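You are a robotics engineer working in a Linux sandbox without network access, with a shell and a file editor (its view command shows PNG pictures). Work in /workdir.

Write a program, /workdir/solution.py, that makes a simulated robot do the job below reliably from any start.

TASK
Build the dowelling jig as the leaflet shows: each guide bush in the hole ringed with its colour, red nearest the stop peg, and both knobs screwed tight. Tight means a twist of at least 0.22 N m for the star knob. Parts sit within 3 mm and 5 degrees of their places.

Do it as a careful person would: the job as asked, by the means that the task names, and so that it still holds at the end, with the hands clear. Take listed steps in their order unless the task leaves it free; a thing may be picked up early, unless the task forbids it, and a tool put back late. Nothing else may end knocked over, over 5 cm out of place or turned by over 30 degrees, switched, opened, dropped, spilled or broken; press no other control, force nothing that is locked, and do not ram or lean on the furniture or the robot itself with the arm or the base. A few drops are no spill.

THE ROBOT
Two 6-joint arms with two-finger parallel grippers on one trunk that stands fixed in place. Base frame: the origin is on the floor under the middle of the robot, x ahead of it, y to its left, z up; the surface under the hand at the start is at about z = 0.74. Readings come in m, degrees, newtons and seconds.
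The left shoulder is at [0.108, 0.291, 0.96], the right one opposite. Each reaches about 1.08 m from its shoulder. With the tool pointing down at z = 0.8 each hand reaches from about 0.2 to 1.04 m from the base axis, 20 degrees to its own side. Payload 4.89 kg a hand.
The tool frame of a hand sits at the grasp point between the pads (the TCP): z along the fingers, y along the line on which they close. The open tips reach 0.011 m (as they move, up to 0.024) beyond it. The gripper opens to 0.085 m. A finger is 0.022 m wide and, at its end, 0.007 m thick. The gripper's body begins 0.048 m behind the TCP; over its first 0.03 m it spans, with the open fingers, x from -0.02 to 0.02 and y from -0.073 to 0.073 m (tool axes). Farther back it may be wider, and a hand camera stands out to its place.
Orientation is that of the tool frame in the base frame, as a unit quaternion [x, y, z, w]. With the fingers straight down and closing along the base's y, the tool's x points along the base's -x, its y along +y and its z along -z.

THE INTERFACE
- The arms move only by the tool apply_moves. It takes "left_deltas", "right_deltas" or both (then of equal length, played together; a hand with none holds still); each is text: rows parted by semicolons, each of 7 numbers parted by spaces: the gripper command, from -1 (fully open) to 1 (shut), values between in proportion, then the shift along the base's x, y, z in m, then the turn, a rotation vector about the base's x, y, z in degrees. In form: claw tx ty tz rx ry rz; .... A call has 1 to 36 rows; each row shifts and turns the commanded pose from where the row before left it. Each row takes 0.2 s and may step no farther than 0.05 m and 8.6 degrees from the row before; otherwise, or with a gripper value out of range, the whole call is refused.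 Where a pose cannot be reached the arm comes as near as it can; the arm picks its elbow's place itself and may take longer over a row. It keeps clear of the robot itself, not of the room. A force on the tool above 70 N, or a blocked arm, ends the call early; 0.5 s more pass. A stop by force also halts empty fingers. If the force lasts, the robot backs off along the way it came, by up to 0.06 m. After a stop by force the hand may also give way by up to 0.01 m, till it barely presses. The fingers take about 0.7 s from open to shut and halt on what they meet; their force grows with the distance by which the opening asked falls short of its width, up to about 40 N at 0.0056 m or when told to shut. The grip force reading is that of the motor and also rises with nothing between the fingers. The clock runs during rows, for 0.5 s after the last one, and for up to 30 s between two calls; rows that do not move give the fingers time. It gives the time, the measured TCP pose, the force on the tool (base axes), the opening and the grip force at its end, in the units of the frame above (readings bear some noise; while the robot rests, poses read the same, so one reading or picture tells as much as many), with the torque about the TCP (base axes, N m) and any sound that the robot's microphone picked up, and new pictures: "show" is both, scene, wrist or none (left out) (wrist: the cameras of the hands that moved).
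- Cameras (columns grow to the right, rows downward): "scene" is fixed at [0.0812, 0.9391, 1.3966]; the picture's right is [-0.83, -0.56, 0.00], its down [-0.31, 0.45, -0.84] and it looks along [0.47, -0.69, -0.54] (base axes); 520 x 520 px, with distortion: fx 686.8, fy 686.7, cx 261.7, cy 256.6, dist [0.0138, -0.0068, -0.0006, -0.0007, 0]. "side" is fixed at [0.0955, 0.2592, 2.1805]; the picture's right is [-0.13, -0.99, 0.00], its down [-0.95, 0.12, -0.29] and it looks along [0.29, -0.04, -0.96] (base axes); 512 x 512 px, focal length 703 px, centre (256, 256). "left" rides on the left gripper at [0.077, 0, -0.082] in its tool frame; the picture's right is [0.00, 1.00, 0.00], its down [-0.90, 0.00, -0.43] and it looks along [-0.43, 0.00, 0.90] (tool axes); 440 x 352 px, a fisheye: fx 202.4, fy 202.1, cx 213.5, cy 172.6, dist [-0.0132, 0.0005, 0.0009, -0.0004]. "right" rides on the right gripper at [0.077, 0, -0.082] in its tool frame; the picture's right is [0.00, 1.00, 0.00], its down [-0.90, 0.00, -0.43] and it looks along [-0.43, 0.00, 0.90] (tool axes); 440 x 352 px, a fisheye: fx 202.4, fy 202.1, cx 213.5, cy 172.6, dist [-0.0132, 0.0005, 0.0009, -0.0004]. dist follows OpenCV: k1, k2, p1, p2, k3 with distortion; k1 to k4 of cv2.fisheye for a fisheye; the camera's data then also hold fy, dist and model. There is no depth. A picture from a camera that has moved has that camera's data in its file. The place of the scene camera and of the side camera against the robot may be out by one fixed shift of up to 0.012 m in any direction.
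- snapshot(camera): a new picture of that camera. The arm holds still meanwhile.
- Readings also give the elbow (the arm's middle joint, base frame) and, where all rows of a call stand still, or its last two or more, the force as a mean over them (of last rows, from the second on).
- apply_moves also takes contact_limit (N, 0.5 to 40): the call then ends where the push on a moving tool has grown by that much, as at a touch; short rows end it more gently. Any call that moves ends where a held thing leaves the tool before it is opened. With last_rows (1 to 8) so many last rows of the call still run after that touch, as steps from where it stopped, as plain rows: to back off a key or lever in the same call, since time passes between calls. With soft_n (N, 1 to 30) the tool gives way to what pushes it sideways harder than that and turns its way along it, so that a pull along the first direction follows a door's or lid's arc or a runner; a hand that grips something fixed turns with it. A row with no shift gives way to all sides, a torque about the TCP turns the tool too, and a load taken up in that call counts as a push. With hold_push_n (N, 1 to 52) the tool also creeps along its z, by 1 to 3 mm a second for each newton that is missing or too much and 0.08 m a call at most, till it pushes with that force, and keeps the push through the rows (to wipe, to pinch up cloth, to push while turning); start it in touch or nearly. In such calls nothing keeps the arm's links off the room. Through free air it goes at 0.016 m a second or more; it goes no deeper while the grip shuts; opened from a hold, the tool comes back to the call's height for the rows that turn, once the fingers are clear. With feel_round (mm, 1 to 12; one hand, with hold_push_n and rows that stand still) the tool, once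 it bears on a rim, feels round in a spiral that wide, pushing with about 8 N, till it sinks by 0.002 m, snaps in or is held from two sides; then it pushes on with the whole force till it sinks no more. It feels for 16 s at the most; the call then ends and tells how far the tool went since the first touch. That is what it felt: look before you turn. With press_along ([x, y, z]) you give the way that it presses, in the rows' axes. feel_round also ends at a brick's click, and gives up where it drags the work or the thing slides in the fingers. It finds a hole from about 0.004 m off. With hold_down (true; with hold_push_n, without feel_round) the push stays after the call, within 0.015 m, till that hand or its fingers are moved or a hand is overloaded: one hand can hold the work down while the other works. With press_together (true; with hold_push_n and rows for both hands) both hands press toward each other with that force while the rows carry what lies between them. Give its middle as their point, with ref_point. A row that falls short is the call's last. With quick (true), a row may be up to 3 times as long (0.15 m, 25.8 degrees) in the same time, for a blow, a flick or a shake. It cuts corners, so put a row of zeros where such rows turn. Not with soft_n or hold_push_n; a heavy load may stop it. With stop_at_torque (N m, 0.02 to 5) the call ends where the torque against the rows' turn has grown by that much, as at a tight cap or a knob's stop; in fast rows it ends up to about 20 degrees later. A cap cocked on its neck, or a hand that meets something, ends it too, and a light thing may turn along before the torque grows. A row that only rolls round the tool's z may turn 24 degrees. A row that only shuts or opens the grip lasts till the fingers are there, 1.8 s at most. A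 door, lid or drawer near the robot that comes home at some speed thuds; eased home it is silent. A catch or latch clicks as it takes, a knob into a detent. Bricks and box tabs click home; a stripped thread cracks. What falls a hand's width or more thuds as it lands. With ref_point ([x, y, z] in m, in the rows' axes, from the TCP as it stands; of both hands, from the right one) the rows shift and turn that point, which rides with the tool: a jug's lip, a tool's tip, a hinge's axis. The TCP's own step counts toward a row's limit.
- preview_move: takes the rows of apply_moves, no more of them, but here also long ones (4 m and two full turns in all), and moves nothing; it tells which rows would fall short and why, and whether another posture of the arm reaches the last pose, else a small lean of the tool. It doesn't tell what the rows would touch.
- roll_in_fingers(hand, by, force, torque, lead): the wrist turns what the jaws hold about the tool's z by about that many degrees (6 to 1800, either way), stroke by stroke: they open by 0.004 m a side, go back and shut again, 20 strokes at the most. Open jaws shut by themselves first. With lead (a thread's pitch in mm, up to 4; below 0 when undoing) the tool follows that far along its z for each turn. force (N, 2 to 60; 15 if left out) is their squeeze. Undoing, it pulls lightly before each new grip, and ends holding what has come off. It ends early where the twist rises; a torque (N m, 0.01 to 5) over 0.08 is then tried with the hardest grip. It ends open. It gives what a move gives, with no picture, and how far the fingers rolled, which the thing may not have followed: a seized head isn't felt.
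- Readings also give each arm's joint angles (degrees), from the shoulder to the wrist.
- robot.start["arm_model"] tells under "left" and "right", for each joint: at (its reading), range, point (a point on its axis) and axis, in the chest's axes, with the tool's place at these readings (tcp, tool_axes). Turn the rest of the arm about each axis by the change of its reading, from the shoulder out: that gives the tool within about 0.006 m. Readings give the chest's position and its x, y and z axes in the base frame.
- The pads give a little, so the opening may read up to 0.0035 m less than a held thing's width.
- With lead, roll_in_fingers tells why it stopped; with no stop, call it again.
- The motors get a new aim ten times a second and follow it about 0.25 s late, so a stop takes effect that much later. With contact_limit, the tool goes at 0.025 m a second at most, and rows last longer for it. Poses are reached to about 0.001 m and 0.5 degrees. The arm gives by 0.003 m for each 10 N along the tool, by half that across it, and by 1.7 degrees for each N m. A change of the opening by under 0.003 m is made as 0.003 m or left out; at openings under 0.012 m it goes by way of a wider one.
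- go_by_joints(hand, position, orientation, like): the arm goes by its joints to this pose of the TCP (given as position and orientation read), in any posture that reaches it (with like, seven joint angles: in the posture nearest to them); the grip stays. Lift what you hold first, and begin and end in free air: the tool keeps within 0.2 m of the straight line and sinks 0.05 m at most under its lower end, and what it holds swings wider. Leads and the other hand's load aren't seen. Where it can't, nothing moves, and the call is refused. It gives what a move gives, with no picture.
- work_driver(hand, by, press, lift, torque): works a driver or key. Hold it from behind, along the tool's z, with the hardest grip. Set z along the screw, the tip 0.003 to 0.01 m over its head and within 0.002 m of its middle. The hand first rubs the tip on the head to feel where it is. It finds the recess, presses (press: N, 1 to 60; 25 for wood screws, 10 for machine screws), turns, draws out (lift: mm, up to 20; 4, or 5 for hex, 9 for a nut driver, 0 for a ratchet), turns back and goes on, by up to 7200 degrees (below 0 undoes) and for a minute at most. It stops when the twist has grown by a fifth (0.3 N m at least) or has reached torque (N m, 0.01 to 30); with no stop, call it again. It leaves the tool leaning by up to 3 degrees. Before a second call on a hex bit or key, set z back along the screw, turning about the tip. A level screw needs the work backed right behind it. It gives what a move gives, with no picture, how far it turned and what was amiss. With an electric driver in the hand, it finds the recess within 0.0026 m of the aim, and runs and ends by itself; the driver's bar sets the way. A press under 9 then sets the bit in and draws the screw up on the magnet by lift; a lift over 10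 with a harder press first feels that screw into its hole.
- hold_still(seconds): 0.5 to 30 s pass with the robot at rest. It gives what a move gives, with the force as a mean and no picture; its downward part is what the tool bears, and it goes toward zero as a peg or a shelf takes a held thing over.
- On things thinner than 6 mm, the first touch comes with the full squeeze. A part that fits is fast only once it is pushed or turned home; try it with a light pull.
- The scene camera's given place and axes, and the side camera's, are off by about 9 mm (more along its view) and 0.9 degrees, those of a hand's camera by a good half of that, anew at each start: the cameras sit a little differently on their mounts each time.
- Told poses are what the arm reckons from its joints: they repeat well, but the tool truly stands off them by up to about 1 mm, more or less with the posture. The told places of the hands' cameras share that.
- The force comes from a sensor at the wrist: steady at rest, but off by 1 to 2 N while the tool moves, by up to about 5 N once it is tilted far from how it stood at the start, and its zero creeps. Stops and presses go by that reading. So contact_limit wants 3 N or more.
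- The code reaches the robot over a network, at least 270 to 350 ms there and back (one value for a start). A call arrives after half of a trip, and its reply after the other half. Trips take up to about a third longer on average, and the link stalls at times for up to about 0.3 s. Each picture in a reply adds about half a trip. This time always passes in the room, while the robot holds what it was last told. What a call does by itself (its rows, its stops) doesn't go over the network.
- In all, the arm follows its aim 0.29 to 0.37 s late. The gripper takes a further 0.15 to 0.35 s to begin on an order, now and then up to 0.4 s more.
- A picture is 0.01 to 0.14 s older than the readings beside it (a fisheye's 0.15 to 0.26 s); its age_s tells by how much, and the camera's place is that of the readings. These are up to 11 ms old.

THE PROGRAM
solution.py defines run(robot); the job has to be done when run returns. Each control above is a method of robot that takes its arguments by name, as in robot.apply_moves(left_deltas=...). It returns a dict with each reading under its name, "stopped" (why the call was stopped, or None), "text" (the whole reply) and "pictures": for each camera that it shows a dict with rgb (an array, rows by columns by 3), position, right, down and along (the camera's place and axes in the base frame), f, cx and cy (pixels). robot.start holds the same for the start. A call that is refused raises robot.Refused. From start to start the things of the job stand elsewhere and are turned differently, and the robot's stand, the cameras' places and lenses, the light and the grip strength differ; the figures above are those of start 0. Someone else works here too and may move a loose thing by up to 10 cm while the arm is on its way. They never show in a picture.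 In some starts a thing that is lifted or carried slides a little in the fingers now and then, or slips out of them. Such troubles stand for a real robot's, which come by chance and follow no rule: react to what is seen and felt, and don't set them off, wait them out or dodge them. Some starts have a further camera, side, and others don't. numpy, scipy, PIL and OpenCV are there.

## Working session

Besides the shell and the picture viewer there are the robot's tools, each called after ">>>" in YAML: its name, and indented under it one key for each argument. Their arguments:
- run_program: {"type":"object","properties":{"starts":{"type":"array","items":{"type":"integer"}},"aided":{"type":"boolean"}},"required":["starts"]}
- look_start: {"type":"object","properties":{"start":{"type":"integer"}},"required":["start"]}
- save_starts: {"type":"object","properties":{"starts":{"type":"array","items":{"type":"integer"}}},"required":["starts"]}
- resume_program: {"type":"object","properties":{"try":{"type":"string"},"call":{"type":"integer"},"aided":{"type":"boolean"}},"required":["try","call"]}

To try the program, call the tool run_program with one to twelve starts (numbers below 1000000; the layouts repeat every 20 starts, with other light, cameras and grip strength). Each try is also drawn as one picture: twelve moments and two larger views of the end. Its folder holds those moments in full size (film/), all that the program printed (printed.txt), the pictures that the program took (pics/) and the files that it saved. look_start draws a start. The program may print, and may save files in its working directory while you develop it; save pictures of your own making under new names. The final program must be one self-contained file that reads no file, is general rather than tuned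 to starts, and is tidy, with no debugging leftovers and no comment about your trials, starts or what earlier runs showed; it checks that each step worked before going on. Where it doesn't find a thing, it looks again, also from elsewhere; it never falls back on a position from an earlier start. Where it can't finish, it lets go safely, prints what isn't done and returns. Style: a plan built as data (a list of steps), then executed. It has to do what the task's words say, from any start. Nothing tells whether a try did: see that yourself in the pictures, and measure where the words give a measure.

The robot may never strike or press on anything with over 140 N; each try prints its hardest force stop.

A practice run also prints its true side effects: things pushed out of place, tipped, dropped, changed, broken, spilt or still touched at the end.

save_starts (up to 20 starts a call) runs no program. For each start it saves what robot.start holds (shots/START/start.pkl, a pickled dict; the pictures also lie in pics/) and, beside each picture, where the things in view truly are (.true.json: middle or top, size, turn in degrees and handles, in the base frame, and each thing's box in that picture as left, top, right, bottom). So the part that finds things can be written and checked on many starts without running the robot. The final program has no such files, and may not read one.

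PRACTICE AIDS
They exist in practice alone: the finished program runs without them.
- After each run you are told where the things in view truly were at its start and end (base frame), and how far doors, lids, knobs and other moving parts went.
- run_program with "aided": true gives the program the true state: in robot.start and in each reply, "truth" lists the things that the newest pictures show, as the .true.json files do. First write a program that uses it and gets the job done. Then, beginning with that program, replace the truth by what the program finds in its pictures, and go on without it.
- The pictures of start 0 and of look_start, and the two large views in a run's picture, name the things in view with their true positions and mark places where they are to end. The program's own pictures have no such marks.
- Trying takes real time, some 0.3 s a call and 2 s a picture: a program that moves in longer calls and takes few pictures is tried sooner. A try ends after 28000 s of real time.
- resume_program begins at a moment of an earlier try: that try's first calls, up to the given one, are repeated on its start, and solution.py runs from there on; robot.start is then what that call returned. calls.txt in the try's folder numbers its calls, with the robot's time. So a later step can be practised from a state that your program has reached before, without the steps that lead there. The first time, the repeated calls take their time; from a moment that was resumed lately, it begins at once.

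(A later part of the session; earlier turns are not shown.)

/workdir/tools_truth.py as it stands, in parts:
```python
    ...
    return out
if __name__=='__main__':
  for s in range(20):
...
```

View /workdir/v/g0.png

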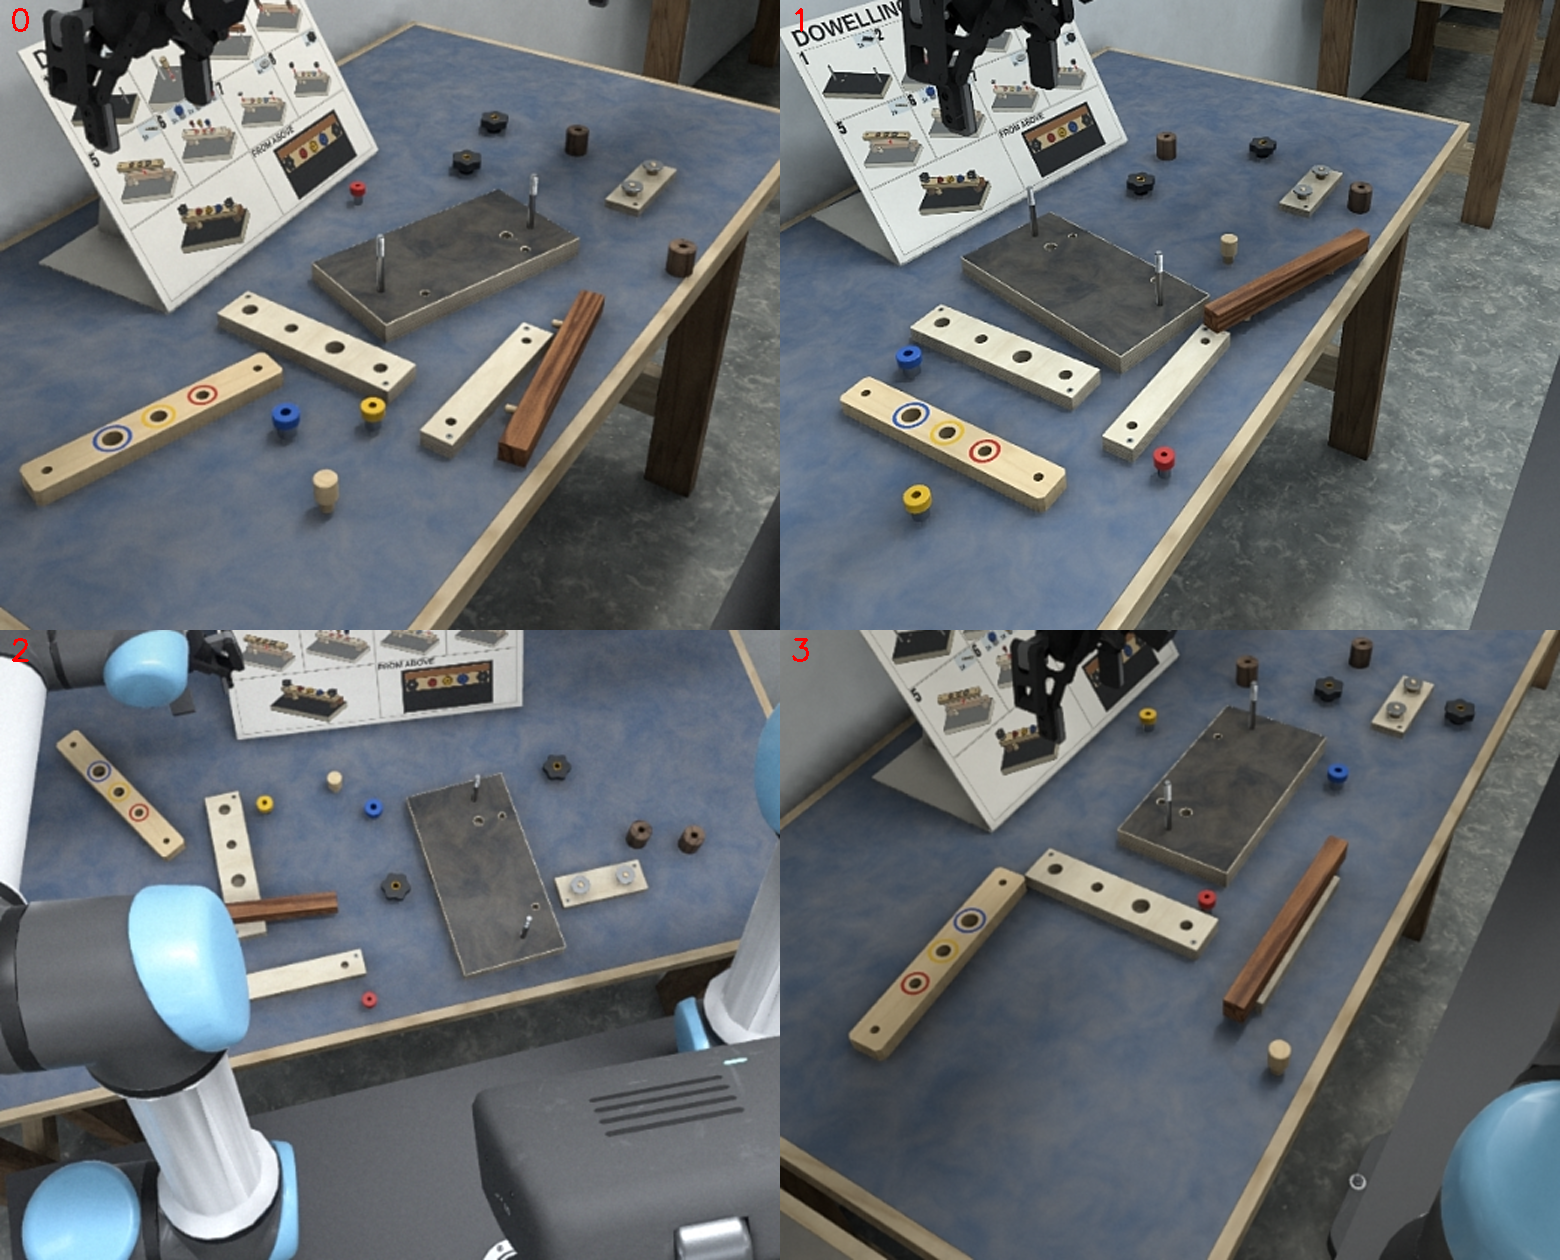

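View /workdir/v/g1.png

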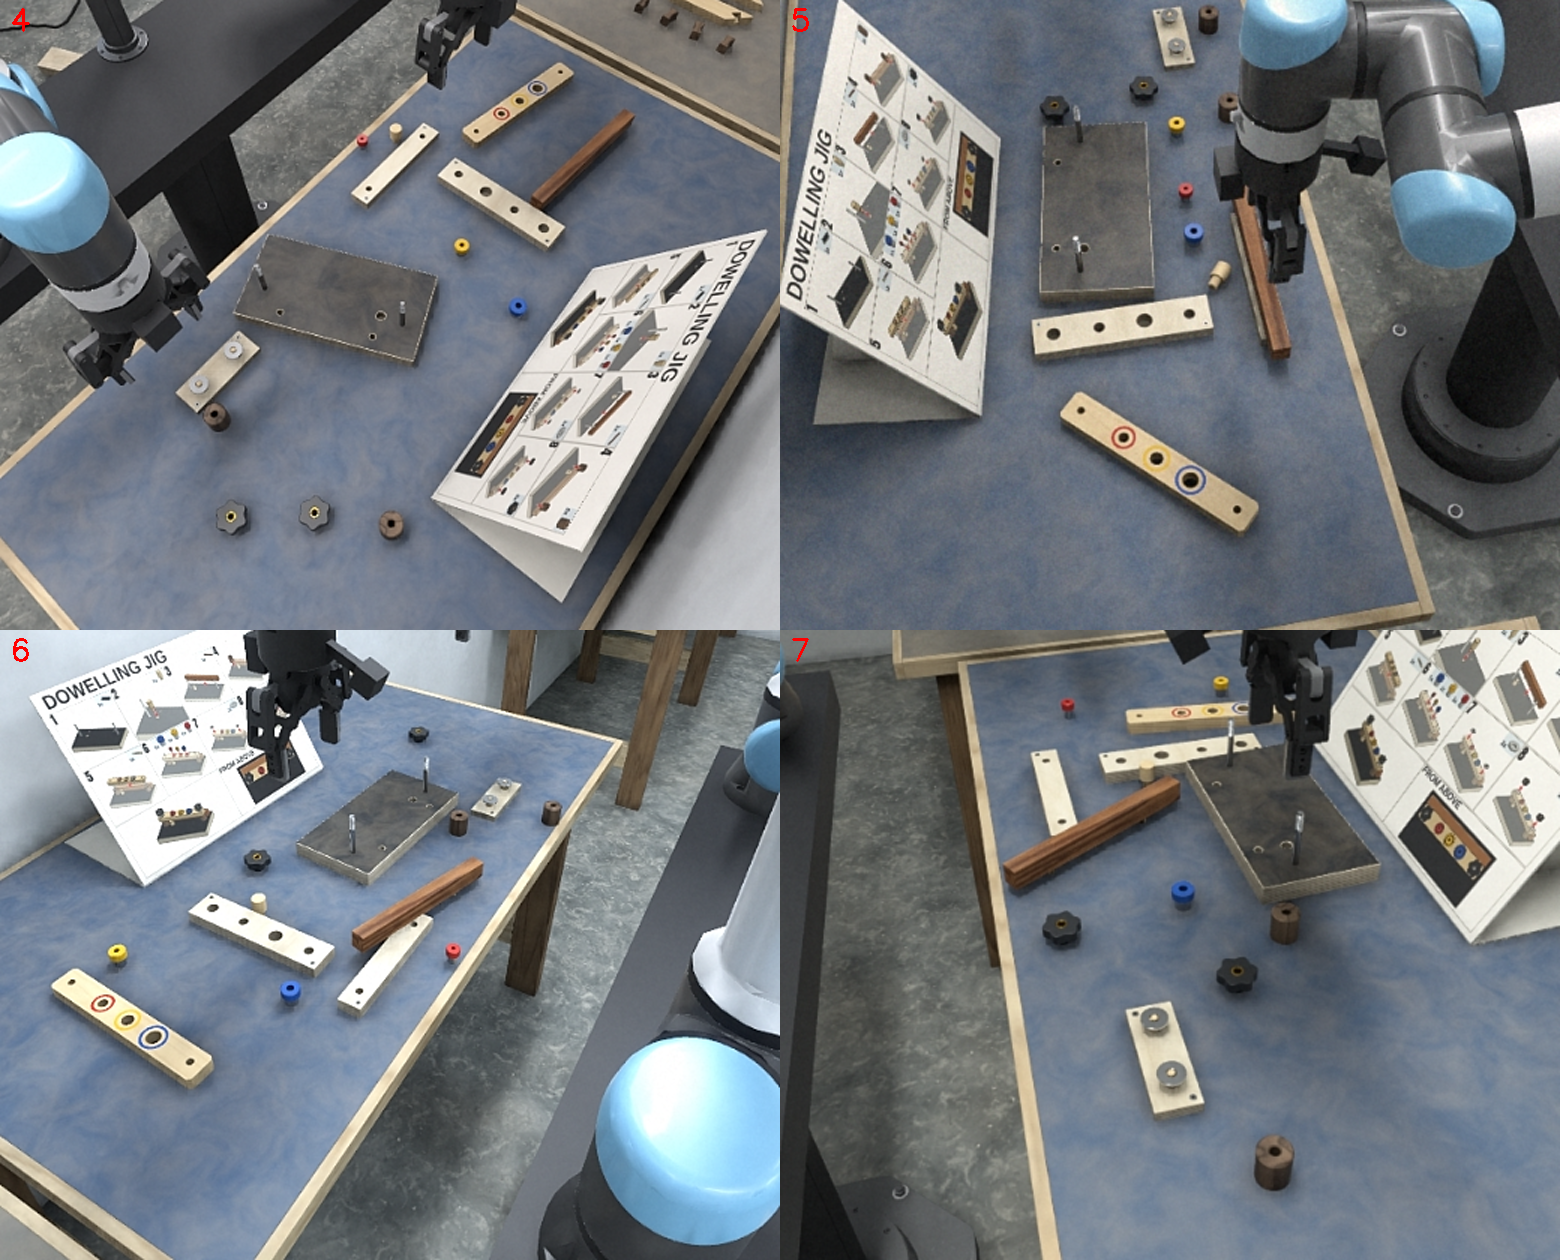

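View /workdir/v/g2.png

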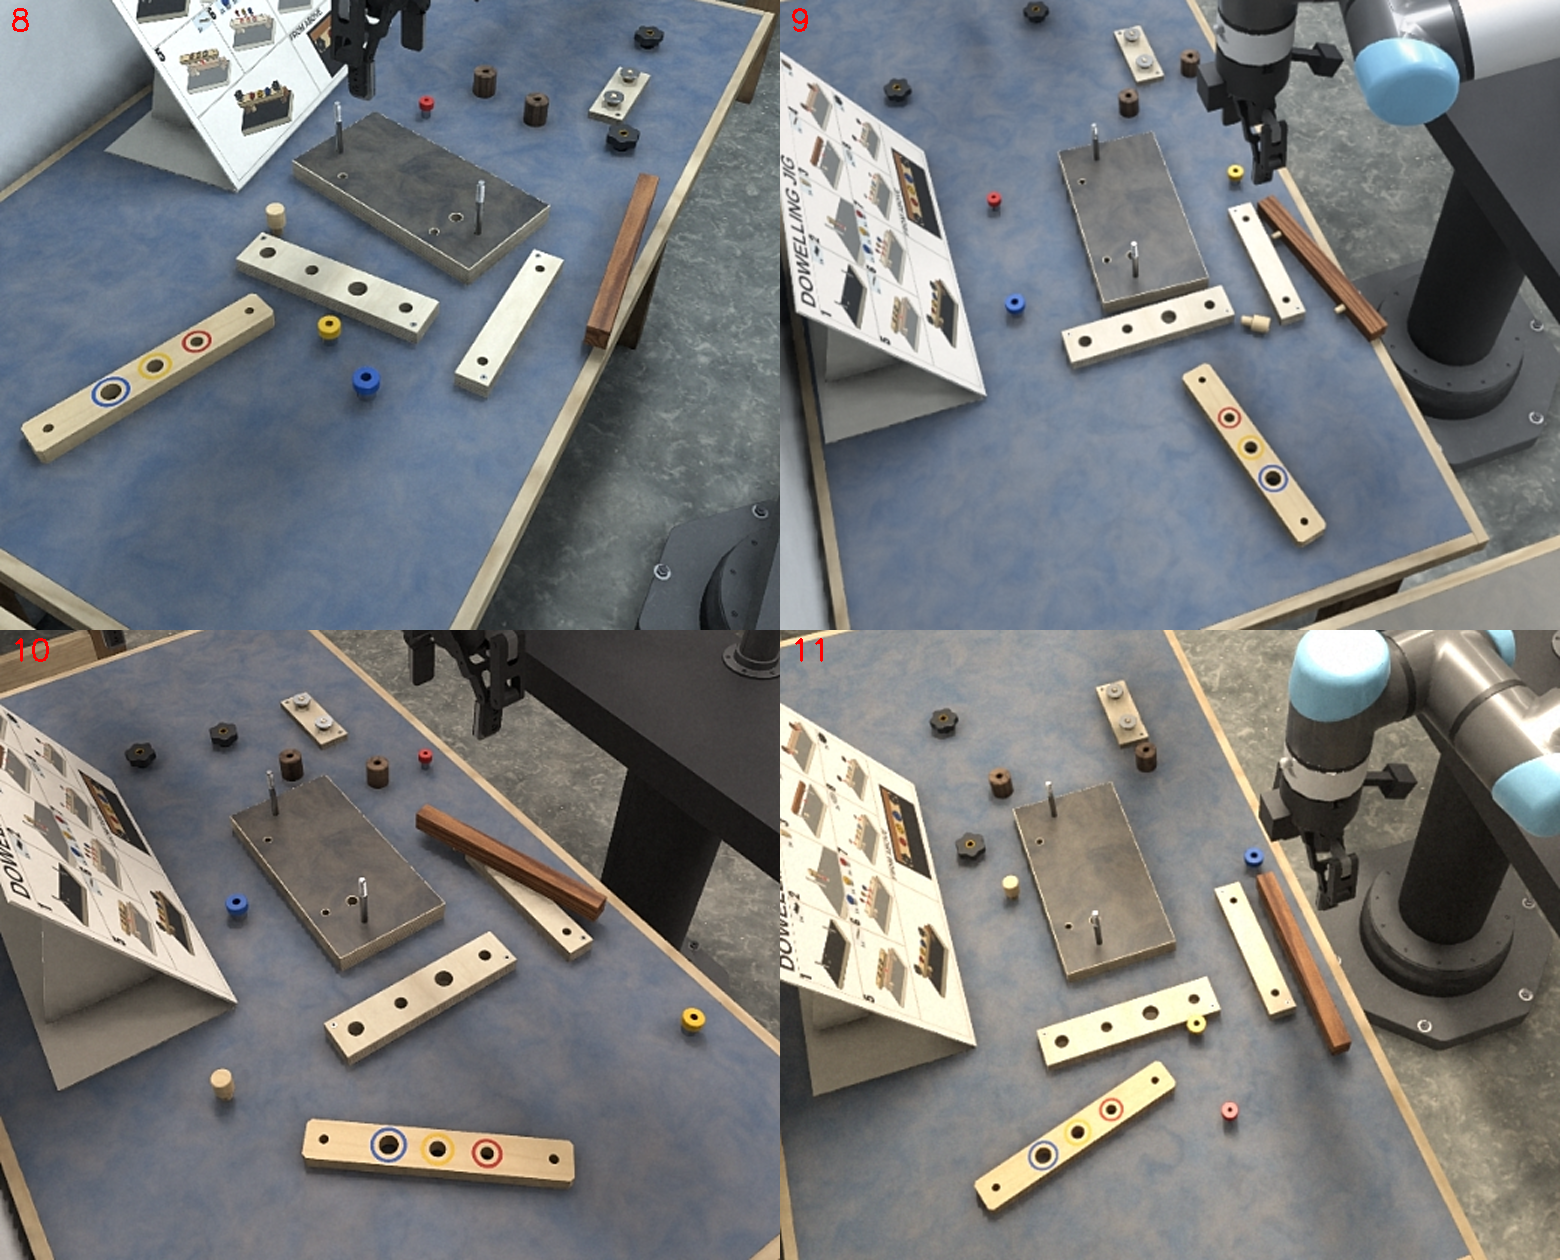

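View /workdir/v/g3.png

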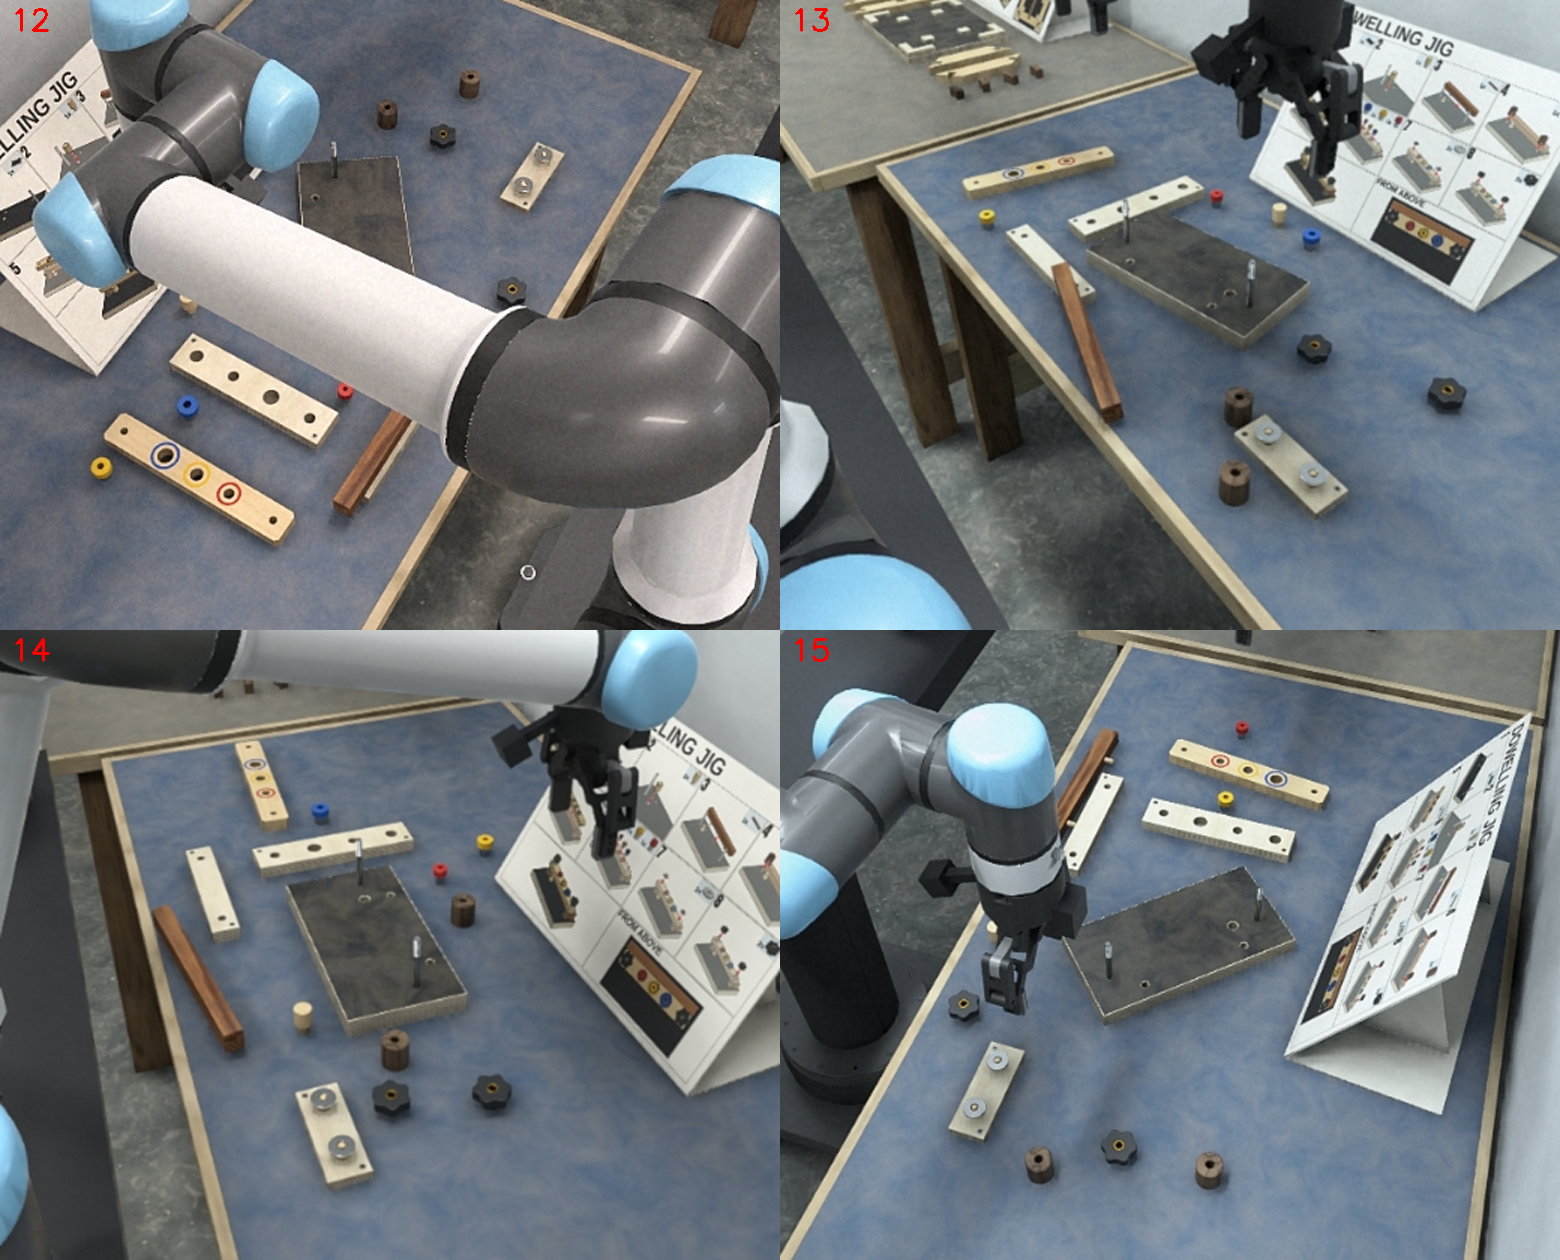

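View /workdir/v/g4.png

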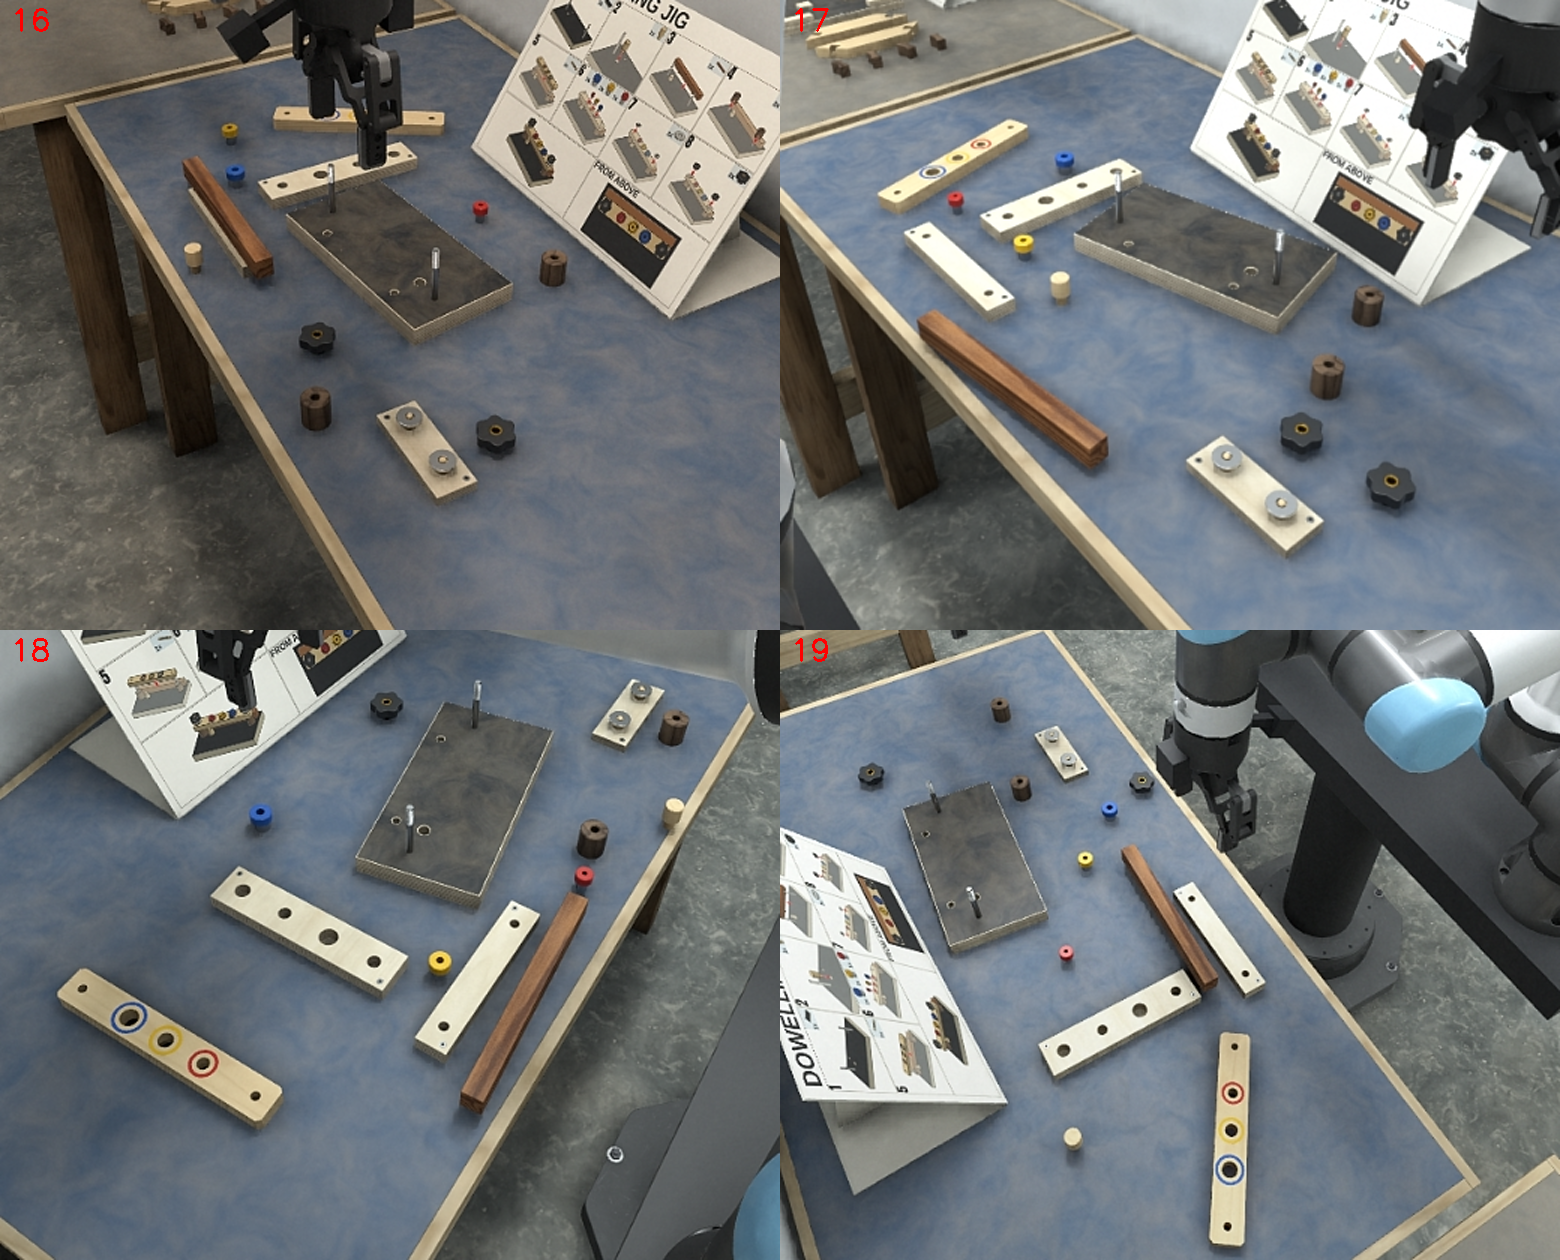

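```bash
cd /workdir; pip list 2>/dev/null | head -60; which gcc g++; cat > lib_motion.py <<'E'
import numpy as np, pickle
from scipy.spatial.transform import Rotation as Rot

DOWN = Rot.from_quat([0, 1, 0, 0]).as_matrix()
def rz(d): return Rot.from_euler('z', d, degrees=True).as_matrix()
def ry(d): return Rot.from_euler('y', d, degrees=True).as_matrix()
def rx(d): return Rot.from_euler('x', d, degrees=True).as_matrix()

class Arm:
    def __init__(s, robot, name, log):
        s.robot, s.name, s.log = robot, name, log
        s.last = robot.start
        s.claw = -1.0
    @property
    def p(s): return np.array(s.last[s.name + '_position'])
    @property
    def R(s): return Rot.from_quat(s.last[s.name + '_orientation']).as_matrix()
    def rows(s, rows, **kw):
        txt = '; '.join(' '.join('%.5f' % v for v in r) for r in rows)
        kw.setdefault('show', 'none')
        s.last = s.robot.apply_moves(**{s.name + '_deltas': txt}, **kw)
        s.log.append(s.last)
        return s.last
    def go(s, p, R=None, step=0.04, turn=8.0, still=1, **kw):
        d = np.array(p) - s.p
        w = np.zeros(3) if R is None else Rot.from_matrix(R @ s.R.T).as_rotvec(degrees=True)
        n = int(max(1, np.ceil(np.linalg.norm(d) / step), np.ceil(np.linalg.norm(w) / turn)))
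        rows = [[s.claw, *(d / n), *(w / n)]] * n + [[s.claw] + [0] * 6] * still
        return s.rows(rows, **kw)
    def snap(s):
        r = s.robot.snapshot(camera=s.name)
        s.log.append(r)
        return r
E
cat > ex1.py <<'E'

def run(robot):
    log = []
    L, Rr = Arm(robot, 'left', log), Arm(robot, 'right', log)
    T = {}
    print(robot.start.keys())
    print(robot.start['truth'])
    for t in robot.start['truth']['things'] if isinstance(robot.start['truth'], dict) else robot.start['truth']:
        T.setdefault(t['name'], []).append(t)
    for arm, names in ((Rr, ['star knob', 'wide washer', 'walnut spacer', 'red guide bush', 'black jig base']),
                       (L, ['maple guide bar', 'blue guide bush', 'yellow guide bush', 'stop peg', 'cherry fence'])):
        for n in names:
            c = np.array(T[n][0]['centre'])
            z = 0.86 if n == 'black jig base' else 0.80
            arm.go([arm.p[0], arm.p[1], 0.9], DOWN)
            arm.go([c[0], c[1], 0.9], DOWN)
            r = arm.go([c[0], c[1], z], DOWN, still=2)
            print(n, c, r['text'])
            r = arm.snap()
            print(r['text'], r.keys())
        arm.go([arm.p[0], arm.p[1], 0.95], DOWN)
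        arm.go([0.5, -0.35 if arm is Rr else 0.35, 0.95], DOWN)
    pickle.dump(log, open('log.pkl', 'wb'))
E
cat lib_motion.py ex1.py > solution.py
```

```text
which: no gcc in (/usr/local/sbin:/usr/local/bin:/usr/sbin:/usr/bin:/sbin:/bin)
which: no g++ in (/usr/local/sbin:/usr/local/bin:/usr/sbin:/usr/bin:/sbin:/bin)
```

>>> run_program:
  starts: [0]
  aided: true

```text
start 0: the program ran to its end; ended at 75 s after 44 calls; force stops 0; side effects: none; picture: runs/003_start0/film.png
truly, at the start (base frame, m): black jig base middle [0.581, 0.124, 0.787], turned 71.0 degrees; stop peg middle [0.474, 0.481, 0.758], turned -26.0 degrees; cherry fence middle [0.4, 0.228, 0.751], turned 100.0 degrees; red guide bush middle [0.748, 0.067, 0.753], turned -166.0 degrees; yellow guide bush middle [0.5, 0.379, 0.753], turned 116.0 degrees; blue guide bush middle [0.559, 0.43, 0.753], turned -159.0 degrees; maple guide bar middle [0.656, 0.492, 0.749], turned 74.0 degrees; walnut spacer middle [0.585, -0.206, 0.757], turned 157.0 degrees; wide washer middle [0.47, -0.123, 0.763], turned -90.0 degrees; walnut spacer middle [0.364, -0.015, 0.757], turned 139.0 degrees; wide washer middle [0.47, -0.187, 0.763], turned -90.0 degrees; star knob middle [0.708, -0.199, 0.751], turned -127.0 degrees; star knob middle [0.679, -0.078, 0.751], turned 61.0 degrees
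truly, at the end (base frame, m): black jig base middle [0.581, 0.124, 0.787], turned 71.0 degrees; stop peg middle [0.474, 0.481, 0.758], turned -26.0 degrees; cherry fence middle [0.4, 0.228, 0.751], turned 100.0 degrees; red guide bush middle [0.748, 0.067, 0.753], turned -166.0 degrees; yellow guide bush middle [0.5, 0.379, 0.753], turned 116.0 degrees; blue guide bush middle [0.559, 0.43, 0.753], turned -159.0 degrees; maple guide bar middle [0.656, 0.492, 0.749], turned 74.0 degrees; walnut spacer middle [0.585, -0.206, 0.757], turned 157.0 degrees; wide washer middle [0.47, -0.123, 0.763], turned -90.0 degrees; walnut spacer middle [0.364, -0.015, 0.757], turned 139.0 degrees; wide washer middle [0.47, -0.187, 0.763], turned -90.0 degrees; star knob middle [0.708, -0.199, 0.751], turned -127.0 degrees; star knob middle [0.679, -0.078, 0.751], turned 61.0 degrees; dowelling jig leaflet middle [0.885, 0.161, 0.873], turned -86.0 degrees
 147.0, 90.0, -12.3]
left_elbow: [0.1668, 0.4361, 1.3709]
right_position: [0.5001, -0.3501, 0.9495]
right_orientation: [0.0, 1.0, 0.0, 0.0]
right_force: [0.1, -1.0, 0.1]
right_mean force: [0.06, -1.09, 0.25]
right_wrist_torque: [0.14, 0.02, 0.02]
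right_grip_width: 0.0851
right_grasp_force: 0.1
right_joint angles: [-8.5, -2.2, 0.0, 121.7, 119.5, 90.0, -8.5]
right_elbow: [0.045, -0.411, 1.3849]
left joints allow a turn about the tool's z of: [160.0, -180.0]
chest position: [0.0, 0.0001, 0.9599]
chest axes: [[1.0, 0.0, 0.0], [0.0, 1.0, 0.0], [0.0, 0.0, 1.0]]
taken dict_keys(['stopped', 'text', 'taken', 'truth', 'pictures'])
stop peg [0.474 0.481 0.758] t: 63.5
left_position: [0.4745, 0.481, 0.8]
left_orientation: [0.0, 1.0, -0.001, 0.0]
left_force: [0.7, 0.2, 0.2]
left_mean force: [1.09, 0.44, 0.1]
left_wrist_torque: [-0.04, 0.1, 0.01]
left_grip_width: 0.0851
left_grasp_force: 0.1
left_joint angles: [-27.1, 12.3, 0.0, 135.9, 148.1, 90.0, -27.1]
left_elbow: [0.1441, 0.455, 1.3751]
right_position: [0.5001, -0.3501, 0.9495]
right_orientation: [0.0, 1.0, 0.0, 0.0]
right_force: [0.5, -0.7, 0.1]
right_mean force: [0.44, -0.69, -0.01]
right_wrist_torque: [0.09, 0.06, 0.0]
right_grip_width: 0.0851
right_grasp_force: 0.2
right_joint angles: [-8.5, -2.2, 0.0, 121.7, 119.5, 90.0, -8.5]
right_elbow: [0.045, -0.411, 1.3849]
left joints allow a turn about the tool's z of: [140.0, -200.0]
chest position: [0.0, 0.0001, 0.9599]
chest axes: [[1.0, 0.0, 0.0], [0.0, 1.0, 0.0], [0.0, 0.0, 1.0]]
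taken dict_keys(['stopped', 'text', 'taken', 'truth', 'pictures'])
cherry fence [0.4   0.228 0.751] t: 70.5
left_position: [0.4001, 0.228, 0.7998]
left_orientation: [0.0, 1.0, 0.0, 0.0]
left_force: [0.4, 0.7, 0.2]
left_mean force: [0.46, 0.39, -0.45]
left_wrist_torque: [-0.12, 0.05, 0.01]
left_grip_width: 0.0851
left_grasp_force: 0.0
left_joint angles: [9.4, 9.2, 0.0, 140.3, 149.5, 90.0, 9.3]
left_elbow: [0.1261, 0.402, 1.3801]
right_position: [0.5001, -0.3501, 0.9495]
right_orientation: [0.0, 1.0, 0.0, 0.0]
right_force: [0.3, -0.4, 0.3]
right_mean force: [0.35, -0.64, 0.1]
right_wrist_torque: [0.06, 0.04, 0.0]
right_grip_width: 0.0851
right_grasp_force: 0.0
right_joint angles: [-8.5, -2.2, 0.0, 121.7, 119.5, 90.0, -8.5]
right_elbow: [0.045, -0.411, 1.3849]
left joints allow a turn about the tool's z of: [180.0, -160.0]
chest position: [0.0001, 0.0001, 0.9599]
chest axes: [[1.0, 0.0, 0.0], [0.0, 1.0, 0.0], [0.0, 0.0, 1.0]]
taken dict_keys(['stopped', 'text', 'taken', 'truth', 'pictures'])
```

```bash
cd /workdir; ls runs runs/*/ runs/*/pics
```

```text
runs:
002_start1
003_start0

runs/002_start1/:
pics

runs/002_start1/pics:
000_left.json
000_left.png
000_right.json
000_right.png
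000_scene.json
000_scene.png
000_side.json
000_side.png

runs/003_start0/:
calls.txt
film
film.png
log.pkl
pics
printed.txt
solution.py

runs/003_start0/pics:
000_left.json
000_left.png
000_right.json
000_right.png
000_scene.json
000_scene.png
000_side.json
000_side.png
005_right.json
005_right.png
010_right.json
010_right.png
015_right.json
015_right.png
020_right.json
020_right.png
025_right.json
025_right.png
033_left.json
033_left.png
038_left.json
038_left.png
043_left.json
043_left.png
048_left.json
048_left.png
053_left.json
053_left.png
```

```bash
cd /workdir; cat > mont.py <<'E'
import cv2,sys,numpy as np
def mont(files,out,cols=3,scale=1.5,crop=None):
    ims=[]
    for f in files:
        im=cv2.imread(f) if isinstance(f,str) else f
        if crop: im=im[crop[1]:crop[3],crop[0]:crop[2]]
        im=cv2.resize(im,None,fx=scale,fy=scale,interpolation=cv2.INTER_CUBIC)
        if isinstance(f,str): cv2.putText(im,f.split('/')[-1][:-4],(4,16),0,0.5,(0,255,0),1)
        ims.append(im)
    h=max(i.shape[0] for i in ims); w=max(i.shape[1] for i in ims)
    ims=[cv2.copyMakeBorder(i,0,h-i.shape[0],0,w-i.shape[1],0) for i in ims]
    while len(ims)%cols: ims.append(np.zeros_like(ims[0]))
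    cv2.imwrite(out,np.vstack([np.hstack(ims[i:i+cols]) for i in range(0,len(ims),cols)]))
if __name__=='__main__':
    crop=[int(v) for v in sys.argv[4].split(',')] if sys.argv[4]!='-' else None
    mont(sys.argv[5:],sys.argv[1],int(sys.argv[2]),float(sys.argv[3]),crop)
E
python3 mont.py v/a.png 3 1.3 - runs/003_start0/pics/0{05,10,15,20,25}_right.png runs/003_start0/pics/0{33,38,48,53}_left.png; head -c 600 runs/003_start0/printed.txt; echo; head -8 runs/003_start0/calls.txt | cut -c1-200;  python3 -c "
import pickle
l=pickle.load(open('runs/003_start0/log.pkl','rb'))
print(l[0].keys()); print(l[3]['truth']); print({k:v for k,v in l[3]['pictures']['right'].items() if k!='rgb'})"
```

```text
dict_keys(['stopped', 'text', 't', 'left_position', 'left_orientation', 'left_force', 'left_wrist_torque', 'left_grip_width', 'left_grasp_force', 'left_joint angles', 'left_elbow', 'right_position', 'right_orientation', 'right_force', 'right_wrist_torque', 'right_grip_width', 'right_grasp_force', 'right_joint angles', 'right_elbow', 'chest position', 'chest axes', 'truth', 'pictures', 'arm_model'])
[{'name': 'black jig base', 'centre': [0.581, 0.124, 0.787], 'size': [0.27, 0.14, 0.093], 'yaw': 71.0, 'tilt': 0, 'foot_top_z': [0.74, 0.833]}, {'name': 'stop peg', 'centre': [0.474, 0.481, 0.758], 
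1 1.7 s apply_moves
2 3.9 s apply_moves
3 5.8 s apply_moves
4 6.2 s snapshot
5 8.3 s apply_moves
6 11.0 s apply_moves
7 12.9 s apply_moves
8 13.3 s snapshot
dict_keys(['stopped', 'text', 't', 'left_position', 'left_orientation', 'left_force', 'left_wrist_torque', 'left_grip_width', 'left_grasp_force', 'left_joint angles', 'left_elbow', 'right_position', 'right_orientation', 'right_force', 'right_wrist_torque', 'right_grip_width', 'right_grasp_force', 'right_joint angles', 'right_elbow', "right joints allow a turn about the tool's z of", 'chest position', 'chest axes', 'truth', 'pictures'])
[{'name': 'black jig base', 'centre': [0.581, 0.124, 0.787], 'size': [0.27, 0.14, 0.093], 'yaw': 71.0, 'tilt': 0, 'foot_top_z': [0.74, 0.833]}, {'name': 'stop peg', 'centre': [0.474, 0.481, 0.758], 'size': [0.02, 0.02, 0.036], 'yaw': -26.0, 'tilt': 0, 'foot_top_z': [0.74, 0.776]}, {'name': 'cherry fence', 'centre': [0.4, 0.228, 0.751], 'size': [0.25, 0.022, 0.039], 'yaw': 100.0, 'tilt': 90, 'foot_top_z': [0.74, 0.762]}, {'name': 'red guide bush', 'centre': [0.748, 0.067, 0.753], 'size': [0.019, 0.019, 0.026], 'yaw': -166.0, 'tilt': 0, 'foot_top_z': [0.74, 0.766]}, {'name': 'yellow guide bush', 'centre': [0.5, 0.379, 0.753], 'size': [0.022, 0.022, 0.026], 'yaw': 116.0, 'tilt': 0, 'foot_top_z': [0.74, 0.766]}, {'name': 'blue guide bush', 'centre': [0.559, 0.43, 0.753], 'size': [0.025, 0.025, 0.026], 'yaw': -159.0, 'tilt': 0, 'foot_top_z': [0.74, 0.766]}, {'name': 'maple guide bar', 'centre': [0.656, 0.492, 0.749], 'size': [0.246, 0.038, 0.018], 'yaw': 74.0, 'tilt': 0, 'foot_top_z': [0.74, 0.758]}, {'name': 'walnut spacer', 'centre': [0.585, -0.206, 0.757], 'size': [0.03, 0.03, 0.034], 'yaw': 157.0, 'tilt': 0, 'foot_top_z': [0.74, 0.774]}, {'name': 'wide washer', 'centre': [0.47, -0.123,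 0.763], 'size': [0.026, 0.026, 0.003], 'yaw': -90.0, 'tilt': 0, 'foot_top_z': [0.762, 0.765]}, {'name': 'walnut spacer', 'centre': [0.364, -0.015, 0.757], 'size': [0.03, 0.03, 0.034], 'yaw': 139.0, 'tilt': 0, 'foot_top_z': [0.74, 0.774]}, {'name': 'wide washer', 'centre': [0.47, -0.187, 0.763], 'size': [0.026, 0.026, 0.003], 'yaw': -90.0, 'tilt': 0, 'foot_top_z': [0.762, 0.765]}, {'name': 'star knob', 'centre': [0.708, -0.199, 0.751], 'size': [0.041, 0.036, 0.022], 'yaw': -127.0, 'tilt': 0, 'foot_top_z': [0.74, 0.762]}, {'name': 'star knob', 'centre': [0.679, -0.078, 0.751], 'size': [0.041, 0.036, 0.022], 'yaw': 61.0, 'tilt': 0, 'foot_top_z': [0.74, 0.762]}, {'name': 'dowelling jig leaflet', 'centre': [0.885, 0.161, 0.873], 'size': [0.42, 0.193, 0.265], 'yaw': -86.0, 'tilt': 0, 'foot_top_z': [0.74, 1.005]}]
{'position': array([ 0.631 , -0.1978,  0.8835]), 'right': array([-3.e-04,  1.e+00, -5.e-04]), 'down': array([9.022e-01, 4.000e-04, 4.311e-01]), 'along': array([ 4.311e-01, -3.000e-04, -9.022e-01]), 'f': 202.4, 'cx': 213.5, 'cy': 172.6, 'fy': 202.1, 'dist': array([-0.0132,  0.0005,  0.0009, -0.0004]), 'model': 'fisheye', 'age_s': 0.188}
```

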